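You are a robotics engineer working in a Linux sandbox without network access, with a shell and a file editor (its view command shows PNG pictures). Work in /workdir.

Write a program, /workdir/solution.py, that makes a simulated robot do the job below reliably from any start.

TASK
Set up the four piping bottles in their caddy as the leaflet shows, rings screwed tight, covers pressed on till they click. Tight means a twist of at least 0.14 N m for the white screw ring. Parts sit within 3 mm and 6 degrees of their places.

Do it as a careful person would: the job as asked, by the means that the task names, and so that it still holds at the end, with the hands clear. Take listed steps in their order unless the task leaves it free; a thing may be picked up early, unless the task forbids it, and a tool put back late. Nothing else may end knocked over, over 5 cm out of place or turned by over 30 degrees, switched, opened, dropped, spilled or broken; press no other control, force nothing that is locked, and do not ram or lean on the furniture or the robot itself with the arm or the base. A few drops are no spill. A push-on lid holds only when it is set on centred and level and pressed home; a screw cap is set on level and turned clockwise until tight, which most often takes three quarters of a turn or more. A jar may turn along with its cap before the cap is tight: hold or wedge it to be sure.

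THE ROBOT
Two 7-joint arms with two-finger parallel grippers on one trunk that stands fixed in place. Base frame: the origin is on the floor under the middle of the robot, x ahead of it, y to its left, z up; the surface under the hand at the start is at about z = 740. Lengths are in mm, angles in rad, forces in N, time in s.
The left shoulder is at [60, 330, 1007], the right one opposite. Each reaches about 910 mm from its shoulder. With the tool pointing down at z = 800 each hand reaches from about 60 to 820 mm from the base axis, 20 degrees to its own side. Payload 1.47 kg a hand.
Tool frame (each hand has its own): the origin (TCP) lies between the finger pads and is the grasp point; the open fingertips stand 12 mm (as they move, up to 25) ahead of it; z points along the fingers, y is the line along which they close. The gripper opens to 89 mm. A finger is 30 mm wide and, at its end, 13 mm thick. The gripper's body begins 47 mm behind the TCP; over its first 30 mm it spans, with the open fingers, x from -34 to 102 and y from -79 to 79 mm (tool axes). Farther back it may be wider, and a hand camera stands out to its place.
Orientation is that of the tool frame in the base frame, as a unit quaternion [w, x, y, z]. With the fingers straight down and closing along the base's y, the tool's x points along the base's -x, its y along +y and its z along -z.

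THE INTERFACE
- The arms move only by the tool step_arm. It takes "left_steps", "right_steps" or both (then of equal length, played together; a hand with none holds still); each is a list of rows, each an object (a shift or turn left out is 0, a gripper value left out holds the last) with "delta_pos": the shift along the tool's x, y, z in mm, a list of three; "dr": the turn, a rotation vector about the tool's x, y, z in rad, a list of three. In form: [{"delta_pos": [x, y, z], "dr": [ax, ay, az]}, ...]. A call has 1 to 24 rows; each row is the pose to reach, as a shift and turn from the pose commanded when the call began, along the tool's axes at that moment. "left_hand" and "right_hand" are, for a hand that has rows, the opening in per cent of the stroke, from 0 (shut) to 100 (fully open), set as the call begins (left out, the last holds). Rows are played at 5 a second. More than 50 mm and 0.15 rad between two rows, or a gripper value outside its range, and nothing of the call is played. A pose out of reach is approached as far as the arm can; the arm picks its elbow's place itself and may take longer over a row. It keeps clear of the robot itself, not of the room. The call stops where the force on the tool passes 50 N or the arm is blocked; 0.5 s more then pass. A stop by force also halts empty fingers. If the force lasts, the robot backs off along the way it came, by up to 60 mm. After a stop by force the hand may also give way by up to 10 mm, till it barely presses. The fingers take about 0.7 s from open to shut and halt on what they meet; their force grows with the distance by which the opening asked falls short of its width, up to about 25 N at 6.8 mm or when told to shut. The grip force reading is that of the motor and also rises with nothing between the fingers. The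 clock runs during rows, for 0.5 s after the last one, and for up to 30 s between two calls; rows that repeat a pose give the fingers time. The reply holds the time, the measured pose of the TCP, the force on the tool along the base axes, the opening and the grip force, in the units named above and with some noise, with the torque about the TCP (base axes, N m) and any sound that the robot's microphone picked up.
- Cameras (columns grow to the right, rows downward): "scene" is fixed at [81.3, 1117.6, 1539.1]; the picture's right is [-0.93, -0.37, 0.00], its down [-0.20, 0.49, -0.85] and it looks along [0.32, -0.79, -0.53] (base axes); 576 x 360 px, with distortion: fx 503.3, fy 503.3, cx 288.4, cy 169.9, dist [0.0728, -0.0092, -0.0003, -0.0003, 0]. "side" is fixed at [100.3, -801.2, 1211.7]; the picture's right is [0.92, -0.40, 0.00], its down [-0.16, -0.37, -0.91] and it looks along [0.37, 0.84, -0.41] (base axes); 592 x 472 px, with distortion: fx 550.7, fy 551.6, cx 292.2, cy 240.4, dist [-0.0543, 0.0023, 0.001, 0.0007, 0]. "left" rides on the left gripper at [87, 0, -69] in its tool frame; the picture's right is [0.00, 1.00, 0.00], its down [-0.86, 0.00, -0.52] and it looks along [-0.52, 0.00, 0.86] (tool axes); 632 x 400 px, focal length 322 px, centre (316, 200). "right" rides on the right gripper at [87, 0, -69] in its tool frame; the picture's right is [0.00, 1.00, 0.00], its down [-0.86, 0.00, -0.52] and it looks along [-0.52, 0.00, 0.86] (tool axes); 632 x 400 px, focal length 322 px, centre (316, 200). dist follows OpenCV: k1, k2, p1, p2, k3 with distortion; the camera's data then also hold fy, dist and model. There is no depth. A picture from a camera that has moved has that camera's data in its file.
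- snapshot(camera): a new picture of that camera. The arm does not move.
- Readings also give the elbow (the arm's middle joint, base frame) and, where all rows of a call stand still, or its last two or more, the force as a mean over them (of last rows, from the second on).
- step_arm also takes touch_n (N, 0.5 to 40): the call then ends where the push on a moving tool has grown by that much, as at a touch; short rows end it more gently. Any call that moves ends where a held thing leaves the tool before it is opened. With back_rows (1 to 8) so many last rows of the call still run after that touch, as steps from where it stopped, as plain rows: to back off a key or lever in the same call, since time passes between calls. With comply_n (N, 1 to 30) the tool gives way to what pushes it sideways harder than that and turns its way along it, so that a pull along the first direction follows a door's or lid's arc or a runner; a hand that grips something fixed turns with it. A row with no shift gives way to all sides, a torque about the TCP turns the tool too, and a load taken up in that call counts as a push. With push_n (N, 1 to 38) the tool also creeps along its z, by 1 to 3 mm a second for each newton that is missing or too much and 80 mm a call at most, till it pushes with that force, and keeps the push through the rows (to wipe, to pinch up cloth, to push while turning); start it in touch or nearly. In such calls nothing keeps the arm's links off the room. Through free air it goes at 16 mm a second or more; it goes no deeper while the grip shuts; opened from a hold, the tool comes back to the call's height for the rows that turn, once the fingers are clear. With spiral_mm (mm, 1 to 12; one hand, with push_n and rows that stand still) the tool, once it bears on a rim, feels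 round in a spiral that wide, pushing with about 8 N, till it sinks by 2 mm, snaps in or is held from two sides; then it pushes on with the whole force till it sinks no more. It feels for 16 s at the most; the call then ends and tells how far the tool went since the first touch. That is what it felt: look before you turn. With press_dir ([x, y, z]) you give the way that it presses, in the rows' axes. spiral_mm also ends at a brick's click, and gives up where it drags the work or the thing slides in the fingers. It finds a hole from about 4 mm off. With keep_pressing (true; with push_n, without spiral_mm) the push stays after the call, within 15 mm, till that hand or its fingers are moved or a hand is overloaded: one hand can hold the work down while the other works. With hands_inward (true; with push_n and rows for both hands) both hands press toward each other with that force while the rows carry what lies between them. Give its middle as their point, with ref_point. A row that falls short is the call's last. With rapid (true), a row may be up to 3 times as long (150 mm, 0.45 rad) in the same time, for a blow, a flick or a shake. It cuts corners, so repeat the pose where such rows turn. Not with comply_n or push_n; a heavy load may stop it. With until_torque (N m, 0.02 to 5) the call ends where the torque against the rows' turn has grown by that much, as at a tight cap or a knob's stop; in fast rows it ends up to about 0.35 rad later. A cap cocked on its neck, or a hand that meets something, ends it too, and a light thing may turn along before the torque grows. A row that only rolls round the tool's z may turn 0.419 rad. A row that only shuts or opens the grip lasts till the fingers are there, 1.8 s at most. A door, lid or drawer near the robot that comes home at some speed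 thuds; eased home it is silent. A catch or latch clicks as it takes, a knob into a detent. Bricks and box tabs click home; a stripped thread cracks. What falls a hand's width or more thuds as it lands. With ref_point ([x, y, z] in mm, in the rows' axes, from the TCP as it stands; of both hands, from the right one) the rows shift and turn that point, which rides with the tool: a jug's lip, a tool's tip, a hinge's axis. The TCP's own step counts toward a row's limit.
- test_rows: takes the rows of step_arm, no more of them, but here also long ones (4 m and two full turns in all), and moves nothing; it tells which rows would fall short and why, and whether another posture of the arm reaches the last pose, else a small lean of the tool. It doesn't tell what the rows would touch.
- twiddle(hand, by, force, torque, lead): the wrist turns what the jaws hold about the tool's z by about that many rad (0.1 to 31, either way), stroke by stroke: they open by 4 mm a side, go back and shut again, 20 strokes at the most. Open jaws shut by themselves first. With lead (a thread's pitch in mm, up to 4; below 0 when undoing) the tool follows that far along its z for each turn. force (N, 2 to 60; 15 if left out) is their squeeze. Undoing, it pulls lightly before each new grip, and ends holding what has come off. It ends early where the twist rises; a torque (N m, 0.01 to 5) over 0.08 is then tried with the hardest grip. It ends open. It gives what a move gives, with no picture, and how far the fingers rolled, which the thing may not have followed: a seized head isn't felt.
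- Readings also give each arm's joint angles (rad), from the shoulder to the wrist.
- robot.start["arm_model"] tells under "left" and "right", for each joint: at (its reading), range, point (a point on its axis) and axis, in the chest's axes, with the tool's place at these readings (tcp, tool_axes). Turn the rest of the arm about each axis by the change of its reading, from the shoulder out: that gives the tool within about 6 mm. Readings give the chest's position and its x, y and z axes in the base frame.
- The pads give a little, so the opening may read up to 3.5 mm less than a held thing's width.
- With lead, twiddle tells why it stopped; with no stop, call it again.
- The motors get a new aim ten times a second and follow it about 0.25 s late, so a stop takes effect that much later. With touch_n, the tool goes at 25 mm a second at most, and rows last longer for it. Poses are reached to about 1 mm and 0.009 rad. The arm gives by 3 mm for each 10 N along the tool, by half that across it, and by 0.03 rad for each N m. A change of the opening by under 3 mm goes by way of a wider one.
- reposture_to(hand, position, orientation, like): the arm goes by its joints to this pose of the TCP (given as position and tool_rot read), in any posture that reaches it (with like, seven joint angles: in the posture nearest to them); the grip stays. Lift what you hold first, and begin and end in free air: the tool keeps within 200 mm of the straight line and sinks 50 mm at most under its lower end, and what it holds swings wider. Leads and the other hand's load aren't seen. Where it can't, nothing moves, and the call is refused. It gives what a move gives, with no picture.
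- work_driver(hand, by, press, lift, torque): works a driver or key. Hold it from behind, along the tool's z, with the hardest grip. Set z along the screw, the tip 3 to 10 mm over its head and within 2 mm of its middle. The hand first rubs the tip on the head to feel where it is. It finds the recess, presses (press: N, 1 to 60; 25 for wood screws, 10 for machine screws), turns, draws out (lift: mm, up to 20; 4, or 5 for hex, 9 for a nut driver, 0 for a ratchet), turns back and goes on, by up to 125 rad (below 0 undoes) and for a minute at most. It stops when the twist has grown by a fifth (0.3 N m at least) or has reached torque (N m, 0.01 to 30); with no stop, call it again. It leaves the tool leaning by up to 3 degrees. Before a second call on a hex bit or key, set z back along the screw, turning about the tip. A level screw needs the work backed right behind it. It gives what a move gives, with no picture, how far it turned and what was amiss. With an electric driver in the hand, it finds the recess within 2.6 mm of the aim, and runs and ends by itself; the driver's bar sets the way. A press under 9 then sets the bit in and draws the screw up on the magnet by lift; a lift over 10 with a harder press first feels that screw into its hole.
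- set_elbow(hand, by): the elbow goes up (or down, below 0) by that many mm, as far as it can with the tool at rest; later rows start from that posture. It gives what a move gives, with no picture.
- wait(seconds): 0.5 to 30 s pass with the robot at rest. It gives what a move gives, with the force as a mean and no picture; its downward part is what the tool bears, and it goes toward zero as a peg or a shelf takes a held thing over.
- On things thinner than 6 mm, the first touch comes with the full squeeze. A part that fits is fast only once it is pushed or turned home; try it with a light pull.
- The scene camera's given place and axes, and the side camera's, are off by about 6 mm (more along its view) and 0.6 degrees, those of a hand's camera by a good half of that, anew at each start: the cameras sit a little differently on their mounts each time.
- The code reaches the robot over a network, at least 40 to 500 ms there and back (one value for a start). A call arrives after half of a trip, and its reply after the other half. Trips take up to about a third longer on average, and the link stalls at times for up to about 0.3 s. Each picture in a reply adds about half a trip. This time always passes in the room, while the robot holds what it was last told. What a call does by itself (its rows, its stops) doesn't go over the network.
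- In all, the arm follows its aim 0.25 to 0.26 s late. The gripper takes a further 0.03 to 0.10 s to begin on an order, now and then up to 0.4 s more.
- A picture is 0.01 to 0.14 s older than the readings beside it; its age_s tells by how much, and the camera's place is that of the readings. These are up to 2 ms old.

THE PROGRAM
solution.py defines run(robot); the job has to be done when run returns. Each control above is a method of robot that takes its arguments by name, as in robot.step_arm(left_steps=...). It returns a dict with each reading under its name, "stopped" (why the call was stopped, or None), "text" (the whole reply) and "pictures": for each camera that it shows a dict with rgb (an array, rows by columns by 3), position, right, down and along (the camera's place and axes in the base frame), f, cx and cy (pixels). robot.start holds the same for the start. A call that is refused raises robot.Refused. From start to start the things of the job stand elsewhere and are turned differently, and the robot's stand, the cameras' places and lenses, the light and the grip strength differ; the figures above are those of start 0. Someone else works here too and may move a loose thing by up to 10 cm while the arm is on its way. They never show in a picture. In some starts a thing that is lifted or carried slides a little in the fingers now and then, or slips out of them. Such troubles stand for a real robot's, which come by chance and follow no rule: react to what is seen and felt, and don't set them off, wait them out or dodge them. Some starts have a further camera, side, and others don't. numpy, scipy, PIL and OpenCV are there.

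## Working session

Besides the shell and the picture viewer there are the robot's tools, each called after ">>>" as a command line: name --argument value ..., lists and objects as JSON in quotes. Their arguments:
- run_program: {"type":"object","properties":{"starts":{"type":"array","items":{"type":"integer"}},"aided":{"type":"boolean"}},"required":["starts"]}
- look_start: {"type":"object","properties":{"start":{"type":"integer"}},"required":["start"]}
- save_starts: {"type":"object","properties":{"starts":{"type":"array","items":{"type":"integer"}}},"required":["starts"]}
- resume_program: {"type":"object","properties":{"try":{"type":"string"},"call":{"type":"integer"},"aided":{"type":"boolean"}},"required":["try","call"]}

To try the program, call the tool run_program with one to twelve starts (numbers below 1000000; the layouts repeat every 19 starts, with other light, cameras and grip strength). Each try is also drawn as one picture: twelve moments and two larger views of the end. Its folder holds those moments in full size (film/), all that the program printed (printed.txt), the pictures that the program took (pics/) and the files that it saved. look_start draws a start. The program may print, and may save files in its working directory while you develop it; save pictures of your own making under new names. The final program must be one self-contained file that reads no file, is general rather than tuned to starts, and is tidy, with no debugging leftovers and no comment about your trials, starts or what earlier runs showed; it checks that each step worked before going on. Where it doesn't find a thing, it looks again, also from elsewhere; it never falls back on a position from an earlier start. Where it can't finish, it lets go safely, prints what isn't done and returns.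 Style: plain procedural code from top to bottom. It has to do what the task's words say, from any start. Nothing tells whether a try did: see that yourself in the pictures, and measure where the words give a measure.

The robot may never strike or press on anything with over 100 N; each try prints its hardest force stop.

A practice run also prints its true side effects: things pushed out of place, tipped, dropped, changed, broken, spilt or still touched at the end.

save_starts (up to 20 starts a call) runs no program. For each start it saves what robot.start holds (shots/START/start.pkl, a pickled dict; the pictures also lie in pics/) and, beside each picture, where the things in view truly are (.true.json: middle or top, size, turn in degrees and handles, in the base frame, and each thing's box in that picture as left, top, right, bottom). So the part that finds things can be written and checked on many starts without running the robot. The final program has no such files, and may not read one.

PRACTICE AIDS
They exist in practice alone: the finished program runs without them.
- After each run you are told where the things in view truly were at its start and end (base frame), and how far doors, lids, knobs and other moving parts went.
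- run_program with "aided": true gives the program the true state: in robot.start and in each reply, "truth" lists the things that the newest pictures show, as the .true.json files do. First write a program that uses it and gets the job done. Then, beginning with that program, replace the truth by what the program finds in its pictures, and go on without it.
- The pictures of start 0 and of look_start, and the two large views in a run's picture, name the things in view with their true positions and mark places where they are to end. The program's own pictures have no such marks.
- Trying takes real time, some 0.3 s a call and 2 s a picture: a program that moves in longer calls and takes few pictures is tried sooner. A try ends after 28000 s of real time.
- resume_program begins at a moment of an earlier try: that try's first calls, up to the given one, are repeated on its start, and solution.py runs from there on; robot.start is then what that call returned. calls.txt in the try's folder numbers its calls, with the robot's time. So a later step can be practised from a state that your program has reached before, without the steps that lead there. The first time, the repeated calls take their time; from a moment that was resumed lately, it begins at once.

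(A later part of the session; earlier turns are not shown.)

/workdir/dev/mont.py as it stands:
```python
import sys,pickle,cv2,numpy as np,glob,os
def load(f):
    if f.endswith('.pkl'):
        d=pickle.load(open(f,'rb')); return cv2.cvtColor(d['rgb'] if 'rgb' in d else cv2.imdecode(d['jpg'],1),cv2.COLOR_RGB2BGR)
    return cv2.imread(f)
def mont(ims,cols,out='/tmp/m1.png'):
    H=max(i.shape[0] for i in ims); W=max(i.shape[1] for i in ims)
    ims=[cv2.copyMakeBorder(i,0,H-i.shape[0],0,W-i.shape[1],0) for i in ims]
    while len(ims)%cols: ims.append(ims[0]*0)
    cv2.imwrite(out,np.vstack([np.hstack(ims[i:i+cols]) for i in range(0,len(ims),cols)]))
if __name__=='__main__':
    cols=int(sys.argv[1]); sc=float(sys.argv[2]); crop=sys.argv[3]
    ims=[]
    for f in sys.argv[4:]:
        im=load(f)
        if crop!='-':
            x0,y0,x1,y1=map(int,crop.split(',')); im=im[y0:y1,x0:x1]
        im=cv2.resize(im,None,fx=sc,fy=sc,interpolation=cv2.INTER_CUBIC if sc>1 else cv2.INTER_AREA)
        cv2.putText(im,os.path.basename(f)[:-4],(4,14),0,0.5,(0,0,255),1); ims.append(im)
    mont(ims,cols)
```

```bash
cd /workdir && cat src/e_finding.py src/f_planning.py
```

```text
# ---------------------------------------------------------------- finding things

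def set_mounts(mounts, views):
    world["mount"] = dict(mounts)
    for view in views:
        aim_view(view)


def find_caddy(views, area, mounts=False):
    """The caddy, or None; with mounts, the cameras' mounts are measured on it too."""
    given, tried = dict(world["mount"]), []
    for guess in itertools.islice(propose("caddy", STANCES["caddy"][0], layers(views, area), area), 6):
        for flip in (0, np.pi):
            set_mounts(given, views)
            near = views_of(guess, views, 10)
            caddy = fit(dict(guess, R=guess["R"] @ turn(UP * flip)), near, [6, 6, 0.1, 0, 0, 0.03],
                        (12, 6, 4, 3, 2), stacked(), mounts)
            tried.append((support(caddy, near, stacked()), caddy, world["mount"]))
    score, caddy, found_mounts = max(tried, key=lambda row: row[0], default=(0, None, given))
    set_mounts(found_mounts if score > 0.4 else given, views)
    return caddy if score > 0.4 else None


def calibrate(robot, views):
    """Measures how the cameras sit on the hands, by looking at the caddy from all round; tells if that worked."""
    caddy, more = world["caddy"], []
    for hand in ("right", "left"):
        angles = zip((0.4, 1.6, 2.9, 4.2, 5.4), (0.0, 0.4, -0.15, 0.4, -0.15))
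        more += look_from(robot, hand, [viewpoint(hand, point_of(caddy, UP * CADDY_SIZE[2]), turned, lean, world["table"] + 200)
                                        for turned, lean in angles])
    world["caddy"] = fit(caddy, more + views_of(caddy, views, 8), [5, 5, 0.3, 0, 0, 0.03],
                         (21, 12, 6, 4, 3, 2, 1.5), mounts=True)
    set_mounts(world["mount"], views)
    return all(support(world["caddy"], [view for view in more if view["hand"] == hand]) > 0.55 for hand in SIDE)


def read_pockets(views):
    """Notes which pocket is for which flavour, by the colour of the strip beside it."""
    caddy = world["caddy"]
    strips = [[(x + along, STRIP_Y, CADDY_SIZE[2]) for along in np.linspace(-20, 20, 9)] for x in POCKET_X]
    misfits = [list(colour_misfits(caddy, views_of(caddy, views, 10), strip).values()) for strip in strips]
    world["pockets"] = {FLAVOURS[k]: POCKET_X[pocket] for pocket, k in zip(*optimize.linear_sum_assignment(np.square(misfits)))}


def stacked():
    """The parts that are set up in the caddy."""
    return [part for stack in world["stacks"].values() for part in stack]


def near_to(thing, points, margin):
    """Which points lie in the box or cylinder round a thing, widened by margin."""
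    local = (points - middle(thing)) @ thing["R"]
    if thing["kind"] in ("caddy", "bottle"):
        size = CADDY_SIZE if thing["kind"] == "caddy" else (44, 44, height("bottle"))
        return np.all(np.abs(local) < np.array(size) / 2 + margin, axis=-1)
    return ((np.hypot(local[..., 0], local[..., 1]) < SHAPES[thing["kind"]]["wall"][0][1] + margin)
            & (np.abs(local[..., 2]) < height(thing["kind"]) / 2 + margin))


def is_sure(thing):
    return thing["score"] >= SURE[thing["kind"]]


def screens(thing):
    """The tall things that may hide a thing."""
    return stacked() + [other for other in world["things"] if other["kind"] == "bottle" and is_sure(other)
                        and not near_to(other, middle(thing), 0)]


def judged(guess, views):
    """A guess fitted to the views from several sides, with its flavour and a score for how sure it is."""
    kind, lying = guess["kind"], is_lying(guess)
    near, others, tried = views_of(guess, views, 5), screens(guess), []
    shifts = [(0, 0, 0)] + [(4, 0, 0), (-4, 0, 0), (0, 4, 0), (0, -4, 0)] * int(lying)
    for shift, flip in itertools.product(shifts, (0, np.pi) if kind in ("ring", "cover") else (0,)):
        axes = guess["R"] @ turn([0, flip, 0])
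        thing = dict(guess, R=axes, p=middle(guess) + shift - axes[:, 2] * height(kind) / 2)
        thing = fit(thing, near, [3, 3, 2.5, 0.04 * lying, 0.04 * lying, 0.15], (4, 2.5, 1.5), others)
        tried.append((support(thing, near, others) - 0.02 * (axes[2, 2] < -0.7), thing))
        if tried[0][0] < 0.22:
            break
    score, thing = max(tried, key=lambda row: row[0])
    misfits = colour_misfits(thing, near)
    flavour = min(misfits, key=misfits.get)
    return dict(thing, flavour=flavour, score=score - 0.5 * max(misfits[flavour] - 0.25, 0))


def clash(thing, other):
    """Whether two finds can't both be true."""
    if thing.get("flavour") and (thing["kind"], thing["flavour"]) == (other["kind"], other.get("flavour")):
        return True
    return near_to(thing, middle(other), 5) or near_to(other, middle(thing), 5)


def note(thing):
    """Enters a find among the loose parts, unless something surer speaks against it."""
    rivals = [other for other in world["things"] if clash(thing, other)]
    if thing["score"] > max([0.25] + [other["score"] for other in rivals]) and not any(
            clash(thing, other) for other in [world["caddy"]] + stacked()):
        world["things"] = [other for other in world["things"] if not clash(thing, other)] + [thing]


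def forget(part):
    world["things"] = [other for other in world["things"] if other is not part]


def known_things():
    return [world["caddy"]] + stacked() + list(filter(is_sure, world["things"]))


def is_plausible(guess):
    """Whether a part could be there: within an arm's reach, and not inside a known thing."""
    return (np.linalg.norm((guess["p"] - SHOULDER[nearest_hand(guess["p"])])[:2]) < 800
            and not any(clash(guess, other) for other in known_things()))


def take_stock(views, area, count, wanted=None):
    """Brings the loose parts and the clutter in an area up to date, from up to count guesses for each stance.

    The search for a kind ends when its set is complete, unless it is the wanted kind.
    """
    for thing in list(world["things"]):
        x, y, _ = middle(thing)
        seen = [view for view in views_of(thing, views, 5) if match(thing, view, screens(thing)) is not None]
        if area[0] < x < area[1] and area[2] < y < area[3] and len(seen) > 1:
            forget(thing)
            note(judged(thing, views))
    layer = layers(views, area)
    for kind in SURE:
        for stance in STANCES[kind]:
            guesses = filter(is_plausible, propose(kind, stance, layer, area))
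            for _ in range(count):
                complete = kind != wanted and sum(thing["kind"] == kind for thing in known_things()) >= len(FLAVOURS)
                guess = None if complete else next(guesses, None)
                if guess is None:
                    break
                note(judged(guess, views))
    update_clutter(relief(views))


def update_clutter(points):
    """Adds points to the clutter, and takes out of it what belongs to known things or is stray."""
    points = np.unique(np.round(np.vstack([world["clutter"], points]) / 2) * 2, axis=0)
    points = points[~np.any([near_to(thing, points, 13) for thing in known_things()], axis=0)]
    world["clutter"] = points[spatial.KDTree(points).query(points, 5)[0][:, -1] < 6]


def look_round(robot, point):
    """Takes stock of the neighbourhood of a point from three sides."""
    hand = nearest_hand(point)
    views = look_from(robot, hand, [viewpoint(hand, point, turned, lean, world["table"] + 200)
                                    for turned, lean in ((1.7, 0.0), (0.4, 0.2), (0.4, -0.25))])
    take_stock(views, (point[0] - 130, point[0] + 130, point[1] - 130, point[1] + 130), 15)
    log('round', point, [show(t) for t in world["things"] if np.linalg.norm(middle(t) - point) < 130])


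def find(robot, kind, flavour, failed):
    """A loose part for this flavour's bottle, as just seen from close by; None if it can't be found.

    Sure, upright parts at which no grip has failed come first, then the doubtful ones, then new surveys.
    """
    def misses(part, spots):
        return sum(np.linalg.norm((middle(part) - spot[:3])[:2]) < 35 for spot in spots)

    def rank(part):
        if not is_sure(part):
            return 0, 0, part["score"]
        return 1, -misses(part, failed) - is_lying(part), part["p"][1]

    for shift in (None, 70.0, -70.0):
        if shift:
            take_stock(survey(robot, shift), WORKSPACE, 120, kind)
            log('survey', [show(t) for t in world["things"]])
        spots = []
        for _ in range(10):
            parts = [part for part in parts_for(kind, flavour)
                     if (is_sure(part) or not misses(part, spots)) and (shift or misses(part, failed) < 3)]
            if not parts:
                break
            spots.append(middle(max(parts, key=rank)))
            look_round(robot, spots[-1])
            for part in sorted(parts_for(kind, flavour), key=lambda part: -part["score"]):
                if misses(part, spots[-1:]) and part["score"] > 0.85 * SURE[kind]:
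                    part["score"] = max(part["score"], SURE[kind])
                    update_clutter(np.zeros((0, 3)))
                    return part
    return None


def parts_for(kind, flavour):
    return [part for part in world["things"] if part["kind"] == kind and part["flavour"] in (None, flavour)]


def find_caddy_again(robot, hand):
    """Looks for the caddy round its last known place with a free hand, and moves its stacks along with it."""
    old = world["caddy"]
    x, y, z = point_of(old, UP * CADDY_SIZE[2])
    views = look_from(robot, hand, [viewpoint(hand, (x + dx, y + dy, z), 0.4, 0.15, world["table"] + CRUISE)
                                    for dx, dy in ((-70, -90), (70, -90), (70, 90), (-70, 90))])
    stacks, world["stacks"] = world["stacks"], {}
    new = find_caddy(views, (x - 180, x + 180, y - 180, y + 180))
    world["stacks"] = stacks
    if new is not None:
        move_caddy(new)
    return new is not None


def move_caddy(new):
    old, world["caddy"] = world["caddy"], new
    for part in stacked():
        part["p"], part["R"] = point_of(new, (part["p"] - old["p"]) @ old["R"]), new["R"] @ old["R"].T @ part["R"]


# ---------------------------------------------------------------- planning

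def box_points(box, spacing):
    """Points on the faces of a box (x0, x1, y0, y1, z0, z1)."""
    lines = [np.linspace(low, high, 2 + int((high - low) / spacing)) for low, high in zip(box[::2], box[1::2])]
    points = np.array(list(itertools.product(*lines)))
    return points[np.any((points == box[::2]) | (points == box[1::2]), axis=1)]


@functools.lru_cache(None)
def hand_points(gap):
    """Points on the hand and wrist, in the tool frame."""
    span = 64 + gap / 6
    body = [(-18, 18, -span, span, -110, -47), (-36, 36, -44, 44, -130, -47), (36, 104, -30, 30, -110, -47),
            (-48, 48, -48, 48, -290, -130)]
    return np.vstack([box_points(box, 8) for box in finger_boxes(gap)] + [box_points(box, 18) for box in body])


def skin(thing):
    """Points on a thing's outside."""
    if thing["kind"] == "caddy":
        length, width, top = CADDY_SIZE
        return point_of(thing, box_points((-length / 2, length / 2, -width / 2, width / 2, 0, top), 6))
    wall = np.array(SHAPES[thing["kind"]]["wall"]).T
    return point_of(thing, np.vstack([girdle(z, np.interp(z, wall[0], wall[1]), np.interp(z, wall[0], wall[2]), 5)[0]
                                      for z in np.linspace(0, wall[0, -1], 2 + int(wall[0, -1] / 5))]))


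def obstacles(ignored=(), ignored_height=0.0):
    """A search tree of points on all that stands on the table, the clutter filled down to it."""
    clutter = world["clutter"][world["clutter"][:, 2] > world["table"] + ignored_height]
    clutter = np.vstack([clutter - UP * drop for drop in np.arange(4.0, 200.0, 6.0)])
    things = [thing for thing in known_things() if not any(thing is other for other in ignored)]
    return spatial.KDTree(np.vstack([clutter[clutter[:, 2] > world["table"] + 2]] + [skin(thing) for thing in things]))


def clearance(tree, pose, gap):
    """How near the hand comes to an obstacle at this pose; counted up to 30 mm."""
    points = pose[:3] + hand_points(round(gap)) @ tool_axes(pose).T
    return min(30.0, tree.query(points, distance_upper_bound=30)[0].min())


def lowest(pose, gap):
    return pose[2] + (hand_points(round(gap)) @ tool_axes(pose)[2]).min()


def carry_height(kind):
    return world["table"] + (CRUISE if kind == "bottle" else CRUISE - 25)


def pose_cost(hand, pose, kind, tree, gap, slack=0.0):
    """How awkward a pose is to come down to; infinite if the hand can't come within slack of it."""
    if not (in_reach(hand, pose) and in_reach(hand, at_height(pose, carry_height(kind)))):
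        return np.inf
    room = clearance(tree, pose, gap)
    if room < 2.5 and (not slack or clearance(tree, raised(pose, slack), gap) < 2.5):
        return np.inf
    return 300 / max(room, 2.5) + 3 * abs(twist(hand, pose) - 1.0)


def in_tool(part, place, axes):
    """A part's pose in the frame of a tool."""
    return dict(part, R=axes.T @ part["R"], p=(part["p"] - place) @ axes, held=True)


def in_base(grip, place, axes):
    return dict(grip, R=axes @ grip["R"], p=place + axes @ grip["p"])


def upright_lean(grip):
    """The lean of the hand at which the held part is upright; infinite if it is held by its ends."""
    x, y, z = grip["R"][:, 2]
    return np.arctan2(x, -z) if abs(y) < 0.5 else np.inf


def seat_point(kind, flavour):
    """Where a part's foot comes to rest on this flavour's stack."""
    if kind == "bottle":
        return point_of(world["caddy"], (world["pockets"][flavour], 0, POCKET_FLOOR))
    return world["stacks"][flavour][0]["p"] + UP * SEAT[kind]


def seat_pose(grip, flavour, yaw):
    """The hand's pose, at about this yaw, that has the held part on its seat."""
    pose = np.array([0, 0, 0, yaw, upright_lean(grip)])
    if grip["kind"] == "bottle":
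        pose[3] += wrap(heading(world["caddy"]) - heading(in_base(grip, pose[:3], tool_axes(pose))), np.pi / 2)
    pose[:3] = seat_point(grip["kind"], flavour) - tool_axes(pose) @ grip["p"]
    return pose


def plan_seat(hand, grip, flavour, tree):
    """The cost of the best pose for putting the held part on its seat, and that pose."""
    kind = grip["kind"]
    if abs(upright_lean(grip)) > 0.5:
        return np.inf, None
    yaws = heading(world["caddy"]) + np.arange(0, 2 * np.pi, np.pi / (2 if kind == "bottle" else 6))
    poses = [seat_pose(grip, flavour, yaw) for yaw in yaws]
    return min(((pose_cost(hand, pose, kind, tree, WIDTH[kind] + 10), pose) for pose in poses), key=lambda row: row[0])


def grips_for(part):
    """The ways to close the fingers on a part: the pose, the width held, and how much higher would still do."""
    kind, axis, floor = part["kind"], part["R"][:, 2], skin(part)[:, 2].min()
    along, yaw = GRIP_HEIGHT[kind], np.arctan2(axis[1], axis[0])
    if is_lying(part):
        steepest, spare = 0.12 if kind == "nozzle" else 0.45, middle(part)[2] - floor - 4
        leans = (0, -0.24, 0.24, -steepest, steepest)
        ways = [(point_of(part, UP * (along + 2.5)), yaw + k * np.pi, WIDTH[kind], min(spare, 8)) for k in (0, 1)]
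        for k, aside in itertools.product((-1, 1), (-7, 0, 7) if kind in ("ring", "cover") else ()):
            point = middle(part) + aside * unit(np.cross(UP, axis))
            ways.append((point, yaw + k * np.pi / 2, height(kind), spare + 4))
    else:
        leans = (0, -0.15, 0.15, -0.3, 0.3, -0.45, 0.45)
        point = point_of(part, UP * (along if axis[2] > 0 else height(kind) - along))
        ways = [(point, heading(part) + yaw, WIDTH[kind], 3)
                for yaw in np.arange(0, 2 * np.pi, np.pi / (2 if kind == "bottle" else 12))]
    for (point, yaw, width, slack), lean in itertools.product(ways, leans):
        pose = np.array([*point, yaw, lean])
        pose[:3] -= PAD * tool_axes(pose)[:, 2]
        yield raised(pose, max(0, floor + 2 - lowest(pose, width))), width, slack


def righting_lean(grip, lean, excess=0.0):
    """The lean that takes a part picked up at this lean a step toward upright; None if there is none."""
    wanted = upright_lean(grip)
    if wanted < np.inf and abs(wrap(wanted - lean)) > 2.4:
        wanted = lean + np.pi / 2
    possible = np.clip(wanted, *LEAN_RANGE)
    return possible if abs(wanted - possible) <= RIGHTING[grip["kind"]] + excess else None


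def plan_pick(part, flavour, failed, cramped=False):
    """The best way to take a part, or None; poses like the failed ones are avoided.

    For a cramped part, low clutter counts as something that the fingers can ease aside.
    """
    kind, plans, seat_costs = part["kind"], [], {}
    tree, seat_tree = obstacles([part], 45 * cramped), obstacles([part] + world["stacks"][flavour])
    for hand, (pose, width, slack) in itertools.product(SIDE, grips_for(part)):
        cost, gap = min((pose_cost(hand, pose, kind, tree, width + 2 * play, slack) + 100 / play, width + 2 * play)
                        for play in ((4,) if cramped else (4, 7, 12)))
        if cost == np.inf or (cramped and (pose[4] or width != WIDTH[kind])):
            continue
        grip = in_tool(part, pose[:3], tool_axes(pose))
        if part["R"][2, 2] < 0.7:
            cost += 70 * (righting_lean(grip, pose[4]) is None) + 30 * (width != WIDTH[kind])
        else:
            if (hand, pose[4]) not in seat_costs:
                seat_costs[hand, pose[4]] = min(plan_seat(hand, grip, flavour, seat_tree)[0], 120)
            cost += seat_costs[hand, pose[4]]
        cost += 80 * abs(pose[4]) + 100 * sum(
            np.linalg.norm(pose[:2] - other[:2]) < 25 and abs(wrap(pose[3] - other[3], np.pi)) < 0.5 for other in failed)
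        plans.append({"cost": cost, "hand": hand, "pose": pose, "width": width, "gap": gap, "slack": slack, "cramped": cramped})
    if plans or cramped:
        return min(plans, key=lambda plan: plan["cost"], default=None)
    return plan_pick(part, flavour, failed, True)


def plan_put_down(hand, grip, lean, flavour):
    """Poses for setting the held part down where there is room and its seat is within reach, the best first."""
    kind, tree, plans = grip["kind"], obstacles(), []
    shoulder = SHOULDER[nearest_hand(seat_point("bottle", flavour))]
    spots = np.array(list(itertools.product(np.arange(250, 700, 25), np.arange(-450, 451, 25), [world["table"] + 4])))
    spots = spots[world["ground"].find_simplex(spots[:, :2]) >= 0]
    room = np.minimum(tree.query(spots)[0], spatial.KDTree(world["clutter"]).query(spots)[0])
    costs = 4000 / np.clip(room, 1, 100) + np.maximum(np.linalg.norm((spots - shoulder)[:, :2], axis=1) - 600, 0)
    for cost, spot in zip(costs[room > 35], spots[room > 35]):
        for turned in (0.6, 1.8, 2.6, 3.1, 3.7, 4.4):
            pose = np.array([*spot, np.arctan2(*(spot - SHOULDER[hand])[1::-1]) + SIDE[hand] * turned, lean])
            part = in_base(grip, pose[:3], tool_axes(pose))
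            pose[:2] += (spot - middle(part))[:2]
            pose[2] += spot[2] - min(skin(part)[:, 2].min(), lowest(pose, grip["width"]))
            sideways = 25 * abs(lean * (turned - np.pi))
            plans.append((cost + sideways + pose_cost(hand, raised(pose, 4), kind, tree, grip["width"] + 20), pose))
    return [pose for cost, pose in sorted(plans, key=lambda plan: plan[0]) if cost < np.inf]
```

```bash
cd /workdir && cat src/g_handling.py src/h_run.py dev/wrap.py
```

```text
# ---------------------------------------------------------------- handling

def holds(hand, grip):
    return abs(reading(hand, "finger_gap") - grip["width"]) < 4.5


def held(hand, grip):
    """The held part, in the base frame."""
    pose, axes = measured(hand)
    return in_base(grip, pose[:3], axes)


def lower(robot, hand, goal, touch=4.0, stride=5.0, gap=None):
    """Feels the way to a pose; returns how far above it the hand has come to rest."""
    stopped = move(robot, hand, goal, gap, stride, touch_n=touch)
    log('lower', hand, 'left %.1f' % (measured(hand)[0][2] - goal[2]), stopped and stopped[:50], reading(hand, "ft_force"))
    return measured(hand)[0][2] - goal[2]


def rise(robot, hand, by, stride=40.0):
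    move(robot, hand, raised(measured(hand)[0], by), stride=stride)


def let_go(robot, hand, gap):
    """Opens the fingers and draws them straight up, clear of the part."""
    set_gap(robot, hand, gap)
    rise(robot, hand, 70, 10)


def measure_grip(hand, grip, view):
    """Corrects the held part's pose in the tool frame, in case it has slid or swung, from a view."""
    axes, tried = np.kron(np.eye(2), view["tool"]), []
    spread = axes @ np.diag(np.square([4, 0.5, 4, 0.02, 0.12, 0.02])) @ axes.T
    for slide, swing in ((0, 0), (5, 0), (10, 0), (16, 0), (0, -0.2), (0, 0.2)):
        swung = turn([0, swing, 0])
        part = held(hand, dict(grip, R=swung @ grip["R"], p=UP * PAD + swung @ (grip["p"] - UP * PAD)))
        part = fit(dict(part, p=part["p"] - UP * slide), [view], spread, (8, 4, 3, 2, 1.5))
        tried.append((match(part, view) - 0.02 * bool(slide or swing), part))
    score, part = max(tried, key=lambda row: row[0])
    log('grip', '%.2f' % score, in_tool(part, view["tcp"], view["tool"])["p"], 'was', grip["p"], 'axis', 100 * part["R"][:, 2] @ view["tool"], 'was', 100 * grip["R"][:, 2])
    keep('grip', view, [part])
    if score > 0.25:
        grip.update(in_tool(part, view["tcp"], view["tool"]))


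def make_room(robot, hand, pose, gap):
    """Sets the shut fingers down just over a cramped part and spreads them, to ease its neighbours aside."""
    set_gap(robot, hand, 0)
    lower(robot, hand, pose, 2.5, 2.0)
    rise(robot, hand, 1.5)
    for opening in (gap / 2, gap, gap + 8, gap + 16, gap):
        set_gap(robot, hand, opening)
        log('spread', reading(hand, "finger_gap"), reading(hand, "ft_force"), measured(hand)[0][:3])


def straddle(robot, hand, pose, plan, to_ground):
    """Feels the open fingers down both sides of a part; returns the pose to shut them at, or None."""
    for gap in plan["gap"] + np.array([0, 6, 12]):
        short = lower(robot, hand, pose, 3.0, 3.0, gap)
        if to_ground and not world["reading"]["stopped"]:
            short = lower(robot, hand, raised(pose, -6), 2.5, 1.0) - 6
        if short < 0.5 or not world["reading"]["stopped"] or gap > plan["gap"] + 10:
            break
        rise(robot, hand, 3)
    if short > plan["slack"] + 2:
        return None
    if world["reading"]["stopped"]:
        pose = raised(pose, short + 0.5 + tip_length(plan["width"]) - tip_length(gap))
    move(robot, hand, pose)
    settle(robot, hand, pose)
    return pose


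def pick(robot, part, plan):
    """Takes a part and lifts it; returns its pose in the tool frame, or None with the hand empty."""
    kind, hand, pose, gap = part["kind"], plan["hand"], plan["pose"], plan["gap"]
    hover = raised(pose, skin(part)[:, 2].max() + 25 - lowest(pose, gap))
    if not travel(robot, hand, at_height(pose, carry_height(kind)), gap) or lower(robot, hand, hover) > 5:
        return None
    view = look(robot, hand)
    seen = fit(part, [view], [3, 3, 0.5, 0, 0, 0.05], (8, 4, 2, 1.5), screens(part))
    shift, score = middle(seen) - middle(part), match(seen, view, screens(part))
    log('hover', show(part), 'shift', shift, 'match', score)
    keep('hover', view, [seen])
    if np.linalg.norm(shift) > 8 or (score is not None and score < 0.8 * SURE[kind]):
        return None
    pose = pose + [*shift[:2], 0, wrap(heading(seen) - heading(part)) * (is_lying(part) or kind == "bottle"), 0]
    settle(robot, hand, at_height(pose, hover[2]))
    if plan["cramped"]:
        make_room(robot, hand, pose, gap)
    pose = straddle(robot, hand, pose, plan, is_lying(part))
    if pose is None:
        return None
    set_gap(robot, hand, 0)
    place, axes = measured(hand)
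    grip = dict(in_tool(seen, place[:3], axes), width=plan["width"])
    grip["p"][1] -= middle(grip)[1]
    log('closed', reading(hand, "finger_gap"), reading(hand, "gripper_force"), place[:3] - pose[:3], reading(hand, "ft_force"))
    if not holds(hand, grip):
        let_go(robot, hand, gap)
        return None
    rise(robot, hand, 25, 5)
    if holds(hand, grip):
        move(robot, hand, at_height(pose, carry_height(kind)), stride=20)
    return grip if holds(hand, grip) else None


def touch_down(robot, hand, grip, pose):
    """Carries the held part to a pose on the table; tells whether it bears on the table there."""
    start, over = measured(hand)[0], wound_up(hand, at_height(pose, carry_height(grip["kind"])))
    way = [start + (over - start) * share for share in np.linspace(0.125, 1, 8)] + [raised(pose, 80), pose]
    reply = robot.test_rows(**{hand + "_steps": rows_through(hand, way)})
    log('put down', pose * [1, 1, 1, 57.3, 57.3], hand + " hand would fall short" in reply and reply["text"][:200])
    if hand + " hand would fall short" in reply or not travel(robot, hand, over) or not holds(hand, grip):
        return False
    move(robot, hand, raised(pose, 70), stride=20)
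    if lower(robot, hand, raised(pose, 8)) < 6 and lower(robot, hand, raised(pose, -12), 2.5, 1.5) < 21:
        return True
    move(robot, hand, over)
    return False


def release(robot, hand):
    """If the hand holds something, feels straight down till that rests, and lets go."""
    gap, pose = reading(hand, "finger_gap"), measured(hand)[0]
    if reading(hand, "gripper_force") > 10 and gap > 5:
        lower(robot, hand, at_height(pose, world["table"]))
        let_go(robot, hand, gap + 15)


def put_down(robot, hand, grip, flavour):
    """Sets the held part down on a free spot, upright if it can be turned so."""
    kind, lean = grip["kind"], measured(hand)[0][4]
    measure_grip(hand, grip, look(robot, hand))
    leans = [lean for lean in (righting_lean(grip, lean, 0.25), lean) if lean is not None]
    poses = (pose for lean in leans for pose in plan_put_down(hand, grip, lean, flavour)[:20])
    landed = any(holds(hand, grip) and touch_down(robot, hand, grip, pose) for pose in poses)
    centre = middle(held(hand, grip))
    if landed:
        set_gap(robot, hand, grip["width"] + 20)
        pose, axes = measured(hand)
        move(robot, hand, pose - np.append(15 * axes[:, 2], [0, 0]), stride=5)
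        rise(robot, hand, 70, 10)
    release(robot, hand)
    pose = at_height(measured(hand)[0], carry_height(kind))
    move(robot, hand, pose)
    move(robot, hand, np.array([*pose[:4], 0]))
    note(dict(posed(kind, (*centre[:2], world["table"] + height(kind) / 2)), flavour=grip["flavour"], score=SURE[kind]))


def locate_seat(flavour, view, carried=()):
    """Corrects the place of the caddy, or of this flavour's bottle once it is in; tells whether it is still there."""
    stack = world["stacks"][flavour]
    old = stack[0] if stack else world["caddy"]
    others = [part for part in stacked() if part is not old] + list(carried)
    new = fit(old, [view], [2, 2, 0.3, 0, 0, 0.02], (8, 4, 2, 1.5), others)
    score = match(new, view, others)
    log('seat', new["kind"], new["p"] - old["p"], score)
    keep('seat', view, [new], others)
    if score is None or score < 0.3:
        return score is None
    if not stack:
        move_caddy(new)
    for part in stack[::-1]:
        part["p"] = part["p"] + new["p"] - old["p"]
    return True


def line_up(robot, hand, grip, flavour, pose):
    """Lowers the held part to just over its seat, by sight; returns the pose that seats it, or None."""
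    kind = grip["kind"]
    if not locate_seat(flavour, look(robot, hand), [held(hand, grip)]):
        return None
    for _ in range(3):
        lower(robot, hand, raised(seat_pose(grip, flavour, pose[3]), ENTRY[kind] + 35))
        view = look(robot, hand)
        if not holds(hand, grip):
            return None
        before = seat_pose(grip, flavour, pose[3])
        measure_grip(hand, grip, view)
        if not locate_seat(flavour, view, [held(hand, grip)]):
            return None
        pose = seat_pose(grip, flavour, pose[3])
        if np.linalg.norm(pose[:3] - before[:3]) < 4 and abs(pose[4] - before[4]) < 0.06:
            break
    settle(robot, hand, raised(pose, ENTRY[kind] + 8))
    return pose


def press(robot, hand, goal, force):
    """Pushes slowly down toward a pose with up to this force."""
    move(robot, hand, goal, stride=1.2, touch_n=force)
    log('press', 'left %.1f' % (measured(hand)[0][2] - goal[2]), reading(hand, "ft_force"), world["snaps"])


def insert(robot, hand, grip, flavour):
    """Puts the held part on its seat and lets go; tells whether it did."""
    kind = grip["kind"]
    for _ in range(4):
        cost, pose = plan_seat(hand, grip, flavour, obstacles(world["stacks"][flavour]))
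        if cost == np.inf or not holds(hand, grip):
            return False
        if not travel(robot, hand, at_height(pose, carry_height(kind))) or not holds(hand, grip):
            return False
        pose, snaps = line_up(robot, hand, grip, flavour, pose), world["snaps"]
        if pose is None:
            if holds(hand, grip):
                find_caddy_again(robot, other_hand(hand))
            continue
        short = lower(robot, hand, raised(pose, -5), 6.0 if kind == "bottle" else 3.5, 3.0) - 5
        if holds(hand, grip) and short < (11 if kind == "cover" else 4):
            if kind == "cover":
                press(robot, hand, raised(pose, -15), 24)
            grip["fast"] = kind != "ring" and (kind != "cover" or world["snaps"] > snaps)
            let_go(robot, hand, WIDTH[kind] + 10)
            return True
        rise(robot, hand, 45, 10)
    return False


def seated(robot, hand, kind, flavour):
    """The part on its seat as the hand's camera sees it, from two sides if need be; None if it isn't there."""
    others = [part for name, stack in world["stacks"].items() if name != flavour for part in stack]
    guess = {"kind": kind, "flavour": flavour if kind in ("bottle", "cover") else None,
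             "p": seat_point(kind, flavour), "R": world["caddy"]["R"], "sunk": 40 * (kind == "bottle")}
    spread = [1.5, 1.5, 0.3, 0, 0, 0.03] if kind == "bottle" else [0.3, 0.3, 4, 0, 0, 0]
    for turned in (0, 1.2):
        if turned:
            travel(robot, hand, at_height(measured(hand)[0], carry_height(kind)) + [0, 0, 0, turned, 0])
        view = look(robot, hand)
        part = fit(guess, [view], spread, (8, 4, 2, 1.5), others)
        log('seated', kind, part["p"] - guess["p"], match(part, view, others))
        keep('seated', view, [part], others)
        if (match(part, view, others) or 0) > 0.27:
            return part
    return None


def take(robot, part, flavour, failed):
    """Picks a part up the best way; returns the hand and the grip, or None twice with the try noted as failed."""
    plan = plan_pick(part, flavour, failed)
    log('plan', plan and (plan["hand"], plan["pose"] * [1, 1, 1, 57.3, 57.3], plan["gap"], plan["width"], plan["cramped"], 'room %.1f' % clearance(obstacles([part]), plan["pose"], plan["gap"])))
    grip = plan and pick(robot, part, plan)
    if grip is None:
        failed.append(plan["pose"] if plan else np.array([*middle(part), 0, 0]))
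        return None, None
    forget(part)
    return plan["hand"], grip


def lying_by_caddy():
    return [part for part in world["things"]
            if is_sure(part) and is_lying(part) and near_to(world["caddy"], middle(part), 70)]


def clear_caddy(robot):
    """Stands up what lies so near the caddy that the bottles in it would be in the hand's way."""
    failed = []
    while lying_by_caddy() and len(failed) < 3:
        mark('clear')
        look_round(robot, middle(lying_by_caddy()[0]))
        for part in lying_by_caddy()[:1]:
            flavour = part["flavour"] or FLAVOURS[0]
            hand, grip = take(robot, part, flavour, failed)
            if hand:
                put_down(robot, hand, grip, flavour)


def set_up(robot, kind, flavour):
    """Finds a part and puts it on this flavour's stack, by way of the table if need be."""
    failed = []
    for _ in range(9):
        mark(kind, flavour)
        part = find(robot, kind, flavour, failed)
        if part is None:
            return
        hand, grip = take(robot, part, flavour, failed)
        if hand is None:
            continue
        if insert(robot, hand, grip, flavour):
            new = seated(robot, hand, kind, flavour)
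            if new is not None:
                world["stacks"][flavour].append(dict(new, fast=grip["fast"]))
                return
        elif holds(hand, grip):
            put_down(robot, hand, grip, flavour)
        else:
            look_round(robot, at_height(measured(hand)[0], world["table"])[:3])


def come_over(robot, part, flavour, pad_height, gap):
    """Brings an upright hand over a part on a stack; returns it and its pose with the pads at this height on the part."""
    for _ in range(3):
        tree = obstacles(world["stacks"][flavour])
        poses = [np.array([*part["p"] + UP * (pad_height + PAD), yaw, 0]) for yaw in np.arange(0, 2 * np.pi, 0.2)]
        hand = nearest_hand(part["p"])
        pose = min(poses, key=lambda pose: pose_cost(hand, pose, part["kind"], tree, gap) + 20 * abs(twist(hand, pose) - 2.9))
        if not travel(robot, hand, at_height(pose, carry_height(part["kind"])), gap):
            break
        if locate_seat(flavour, look(robot, hand)):
            pose[:2] = part["p"][:2]
            settle(robot, hand, raised(pose, 45))
            return hand, pose
        find_caddy_again(robot, hand)
    return None, None


def seat_height(robot, hand, part, flavour, heights):
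    """Measures how high a part sits over the foot of its bottle, starting from each of these heights."""
    view, foot = look(robot, hand), world["stacks"][flavour][0]["p"]
    tried = [fit(dict(part, p=foot + UP * z), [view], [0.3, 0.3, 3, 0, 0, 0], (6, 4, 2, 1.5)) for z in heights]
    part["p"] = max(tried, key=lambda part: match(part, view) or 0)["p"]
    log('height', part["kind"], part["p"] - foot, match(part, view))
    keep('height', view, [part])
    return part["p"][2] - foot[2]


def tighten(robot, ring, flavour):
    """Screws a ring down; tells whether it has taken the torque at the bottom of its thread."""
    mark('tighten', flavour)
    hand, pose = come_over(robot, ring, flavour, GRIP_HEIGHT["ring"], WIDTH["ring"] + 14)
    if hand is None:
        return False
    tight = False
    if lower(robot, hand, pose, stride=4) < 4:
        settle(robot, hand, pose)
        for _ in range(4):
            world["reading"] = robot.twiddle(hand=hand, by=31, force=15, torque=RING_TORQUE, lead=RING_PITCH)
            tight = "rose to the torque" in world["reading"]["text"]
            log('twiddle', [l for l in world["reading"]["text"].split("\n") if not l.startswith(("left", "right", "chest"))], measured(hand)[0][:3] - pose[:3])
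            if world["reading"]["stopped"]:
                break
    let_go(robot, hand, WIDTH["ring"] + 14)
    return seat_height(robot, hand, ring, flavour, np.linspace(TIGHT_RING_SEAT, SEAT["ring"], 3)) < TIGHT_RING_SEAT + 3 and tight


def press_home(robot, cover, flavour):
    """Presses on a cover with the shut fingers; tells whether it is home."""
    mark('press', flavour)
    hand, pose = come_over(robot, cover, flavour, height("cover") + tip_length(0) - PAD, 0)
    if hand is None:
        return False
    snaps = world["snaps"]
    lower(robot, hand, raised(pose, -10), stride=3)
    press(robot, hand, raised(measured(hand)[0], -22), 25)
    rise(robot, hand, 50, 10)
    set_gap(robot, hand, FULL_GAP / 2)
    seat = seat_height(robot, hand, cover, flavour, (SEAT["cover"], SEAT["cover"] + 7))
    return world["snaps"] > snaps or seat < SEAT["cover"] + 2.5


# ---------------------------------------------------------------- the job

def get_bearings(robot):
    """Finds the caddy, measures the cameras and takes stock of the table; tells whether that worked."""
    for shift in (0.0, 70.0, -70.0):
        views = survey(robot, shift)
        world["caddy"] = find_caddy(views, WORKSPACE, True)
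        if world["caddy"] is not None and calibrate(robot, views):
            measure_grey(views)
            read_pockets(views)
            take_stock(views, WORKSPACE, 120)
            world["ground"] = spatial.Delaunay(np.vstack([skin(thing)[::20, :2] for thing in known_things()]))
            log('stock', world["caddy"]["p"], np.degrees(heading(world["caddy"])), [show(t) for t in world["things"]])
            return True
    return False


def is_done(flavour, level):
    stack = world["stacks"][flavour]
    return len(stack) > level and stack[level]["fast"]


def do_job(robot):
    """Works through the leaflet, and stops after a step that it can't complete."""
    clear_caddy(robot)
    flavours = sorted(FLAVOURS, key=lambda flavour: -seat_point("bottle", flavour)[1])
    for level, kind in enumerate(STEPS):
        for flavour in flavours * 2:
            stack = world["stacks"][flavour]
            if len(stack) == level:
                set_up(robot, kind, flavour)
            if len(stack) > level and not is_done(flavour, level):
                stack[level]["fast"] = (tighten if kind == "ring" else press_home)(robot, stack[level], flavour)
        if not all(is_done(flavour, level) for flavour in FLAVOURS):
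            return


def run(robot):
    world["reading"] = robot.start
    try:
        if get_bearings(robot):
            do_job(robot)
    except robot.Refused as refusal:
        print(f"The robot refused a call: {refusal}")
    for hand in SIDE:
        release(robot, hand)
        park(robot, hand)
    undone = [f"{flavour} {kind}" for level, kind in enumerate(STEPS) for flavour in FLAVOURS if not is_done(flavour, level)]
    print(f"Not in place or not fast: {', '.join(undone)}." if undone else "All four bottles are set up.")


# ================================================================ development only
import pickle as _pk, time as _tm, traceback as _tb
np.set_printoptions(precision=1, suppress=True, linewidth=220)
_LOG = open('log.txt', 'w'); _N = [0, 0]; _T0 = _tm.time(); _TRUTH = [None]
def log(*a):
    r = world['reading'] or {}
    print('[%4.0f #%d p%d]' % (r.get('clock', 0), _N[1], _N[0]), *a, file=_LOG, flush=True)
class _Spy:
    def __init__(s, robot): s.r = robot; s.n = 0
    def __getattr__(s, k):
        f = getattr(s.r, k)
        if k in ('start', 'Refused'): return f
        def call(**kw):
            r = f(**kw); s.n += 1; _N[1] = s.n
            if r.get('truth'): _TRUTH[0] = r['truth']
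            if k == 'snapshot':
                _N[0] += 1; c = kw['camera']
                d = dict(r['pictures'][c]); d['jpg'] = cv2.imencode('.png', d.pop('rgb'))[1]; d['truth'] = r.get('truth'); d['cam'] = c; d['mount'] = dict(world['mount'])
                d['read'] = {a: b for a, b in world['reading'].items() if a not in ('pictures', 'truth', 'arm_model')}
                _pk.dump(d, open('s%03d_%s.pkl' % (_N[0], c), 'wb'))
            elif k != 'test_rows':
                ex = [l[:170 if "of reach" in l else 70] for l in r['text'].split('\n') if l and not l.startswith(('left_', 'right_', 'chest', 'clock', 'left joints', 'right joints', 'truth'))]
                h = kw.get('hand') or ('left' if 'left_steps' in kw else 'right')
                print('#%d p%d [%5.0f] %s %s' % (s.n, _N[0], r['clock'], k, h), np.array(r[h + '_position']), 'F', r[h + '_ft_force'], 'gap', r[h + '_finger_gap'], {a: b for a, b in kw.items() if 'steps' not in a}, ex, file=_CALLS, flush=True)
            return r
        return call
_CALLS = open('moves.txt', 'w')

def show(t):
    return '%s%s%s%.2f(%.0f,%.0f,%.0f)' % (t['kind'][0], 'ULD'[int(round(np.degrees(np.arccos(np.clip(t['R'][2, 2], -1, 1))) / 90))], (t.get('flavour') or '')[:2], t.get('score', 0), *middle(t))
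def keep(tag, view, things, others=()):
    _pk.dump((things, list(others)), open('k%03d_%s.pk' % (_N[0], tag), 'wb'))
_MARKS = {}; _LIMIT = [5000, 9]
def mark(*a):
    _MARKS[a] = _MARKS.get(a, 0) + 1
    if a != ('end',) and (_tm.time() - _T0 > _LIMIT[0] or _MARKS[a] > _LIMIT[1]):
        mark('end'); raise SystemError('watchdog')
    log('=====', *a, 'real %.0f cpu %.0f' % (_tm.time() - _T0, _tm.process_time()))
    _pk.dump({k: v for k, v in world.items() if k != 'reading'}, open('w%04d.pk' % _N[1], 'wb'))
_gb = get_bearings
def get_bearings(robot):
    import fcntl, os, select, resource
    if world['caddy'] is not None: return True
    while True:
        for k in range(7):
            f = open('/tmp/slot%d' % k, 'w')
            try: fcntl.flock(f, fcntl.LOCK_EX | fcntl.LOCK_NB)
            except OSError: continue
            r = _gb(robot); f.close(); log('slot', k, 'MB', resource.getrusage(0).ru_maxrss // 1000); return r
        select.select([], [], [], 3)
_run = run
def run(robot):
    robot = _Spy(robot)
    if _STATE:
        import base64, zlib
        world.update(_pk.loads(zlib.decompress(base64.b64decode(_STATE)))); robot.n = _N[1] = _CALL
    try:
        (_MAIN or _run)(robot)
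    except Exception:
        log(_tb.format_exc()); raise
    mark('end')
_MAIN = None
```

```bash
cd /workdir && for d in runs/020_* runs/017_start65 runs/017_start58; do echo $d $(ls -A $d | wc -l); done; ls -la runs/020_start84 runs/020_start90 | head -30; cat dev/lg.sh; cat dev/build.py; cat dev/lib.py
```

```text
runs/020_start76 0
runs/020_start80 0
runs/020_start82 0
runs/020_start83 0
runs/020_start84 0
runs/020_start86 0
runs/020_start87 0
runs/020_start90 0
runs/020_start91 0
runs/020_start92 0
runs/020_start93 0
runs/020_start94 0
runs/017_start65 160
runs/017_start58 391
runs/020_start84:
total 24
drwxr-xr-x  2 agent agent 20480 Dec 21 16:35 .
drwxr-xr-x 73 agent agent  4096 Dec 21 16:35 ..

runs/020_start90:
total 16
drwxr-xr-x  2 agent agent 12288 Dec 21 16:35 .
drwxr-xr-x 73 agent agent  4096 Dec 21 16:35 ..
#!/bin/bash
# lg.sh run from to : condensed log
awk -v a=${2:-0} -v b=${3:-99999} '{ if (match($0,/#[0-9]+/)) {n=substr($0,RSTART+1,RLENGTH-1)+0}; if (n>=a && n<=b) print }' runs/$1/log.txt | sed -E 's/^\[ *[0-9]+ /[/; s/([0-9]\.[0-9]{2})[0-9]+/\1/g; s/stopped in row [0-9]+ \((left|right) hand\): the force on the t[a-z]*/TOUCH/; s/ +/ /g; s/'"'"'//g' | cut -c1-${W:-170}
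"""build.py dev [runs/NNN_startS CALL] [main.py]  |  build.py final"""
import sys,glob,re,base64,zlib
src=''.join(open(f).read() for f in sorted(glob.glob('/workdir/src/[a-y]_*.py')))
a=sys.argv[1:]
if a[0]=='final':
    src=''.join(l for l in src.splitlines(True) if not re.match(r'\s+(log|keep|mark)\(',l))
else:
    src+=open('/workdir/dev/wrap.py').read()
    st,call=None,0
    if len(a)>2:
        call=int(a[2]); st=base64.b64encode(zlib.compress(open('/workdir/runs/%s/w%04d.pk'%(a[1],call),'rb').read())).decode()
    src+='_STATE, _CALL = %r, %d\n'%(st,call)
    if a[-1].endswith('.py'): src+=open(a[-1]).read()
open('/workdir/solution.py','w').write(src); compile(src,'solution.py','exec'); print(len(src.splitlines()),'lines')
import glob,pickle,json,os,sys,time
for f in sorted(glob.glob('/workdir/src/[a-y]_*.py')): exec(compile(open(f).read(),f,'exec'))
np.set_printoptions(precision=2,suppress=True,linewidth=200)
sys.path.insert(0,'/workdir/dev')
from mont import mont
from tools import truth
def qR(q): return Rotation.from_quat([q[1],q[2],q[3],q[0]]).as_matrix()
def loadv(f):
    d=pickle.load(open(f,'rb')); h=d['cam']; r=d['read']
    if 'jpg' in d: d['rgb']=cv2.imdecode(d.pop('jpg'),1)
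    v=make_view(d,h,np.array(r[h+'_position'],float),qR(r[h+'_tool_rot']),r[h+'_finger_gap']); v['rgb']=d['rgb']; v['file']=f; v['truth']=d.get('truth'); v['raw']=d
    return v
def loadvs(pat): return [loadv(f) for f in sorted(glob.glob('/workdir/runs/'+pat))]
def T(kind,x,y,z,yaw=0,**k): return dict(kind=kind,p=np.array([x,y,z],float),R=turn([0,0,np.radians(yaw)]),**k)
def overlay(v,things,sc=4,box=None,others=(),size=None):
    px=np.vstack([expected_edges(t,v,others)[1] for t in things]+[np.zeros((0,2))])
    if box is None:
        c=project(v,middle(things[0])) if len(px)==0 else (px.min(0)+px.max(0))/2
        hw=int(max(20,0 if len(px)==0 else np.ptp(px,axis=0).max()/2+10)); box=(int(c[0])-hw,int(c[1])-hw,2*hw,2*hw)
    if size: sc=size/box[2]
    M=np.array([[sc,0,-box[0]*sc],[0,sc,-box[1]*sc]],float)
    im=cv2.warpAffine(np.ascontiguousarray(v['rgb'][...,::-1]),M,(int(box[2]*sc),int(box[3]*sc)),flags=cv2.INTER_CUBIC)
    for p in px: cv2.circle(im,tuple(np.round((p-box[:2])*sc).astype(int).tolist()),1,(255,0,0),-1)
    return im
def label(im,s,y=12): cv2.putText(im,s,(2,y),0,0.4,(0,0,255),1); return im
def log(*a): print(*a)
def keep(*a): pass
def mark(*a): pass
def show(t):
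    return '%s%s%s%.2f(%.0f,%.0f,%.0f)' % (t['kind'][0], 'ULD'[int(round(np.degrees(np.arccos(np.clip(t['R'][2, 2], -1, 1))) / 90))], (t.get('flavour') or '')[:2], t.get('score', 0), *middle(t))
def setw(run,call):
    f=max((f for f in glob.glob('/workdir/runs/%s/w*.pk'%run) if int(f[-7:-3])<=call)); world.update(pickle.load(open(f,'rb')))
def pv(run,*ns): return [loadv(glob.glob('/workdir/runs/%s/s%03d_*.pkl'%(run,n))[0]) for n in ns]
def kept(run,n,tag='*'): return [(f.split('_')[-1][:-3],)+pickle.load(open(f,'rb')) for f in sorted(glob.glob('/workdir/runs/%s/k%03d_%s.pk'%(run,n,tag)))]
```

```bash
cd /workdir && python3 dev/build.py dev && nproc && free -m && rm -f /tmp/slot*
```

```text
1636 lines
2
               total        used        free      shared  buff/cache   available
Mem:            3987         354        3479          13         384        3632
Swap:              0           0           0
```

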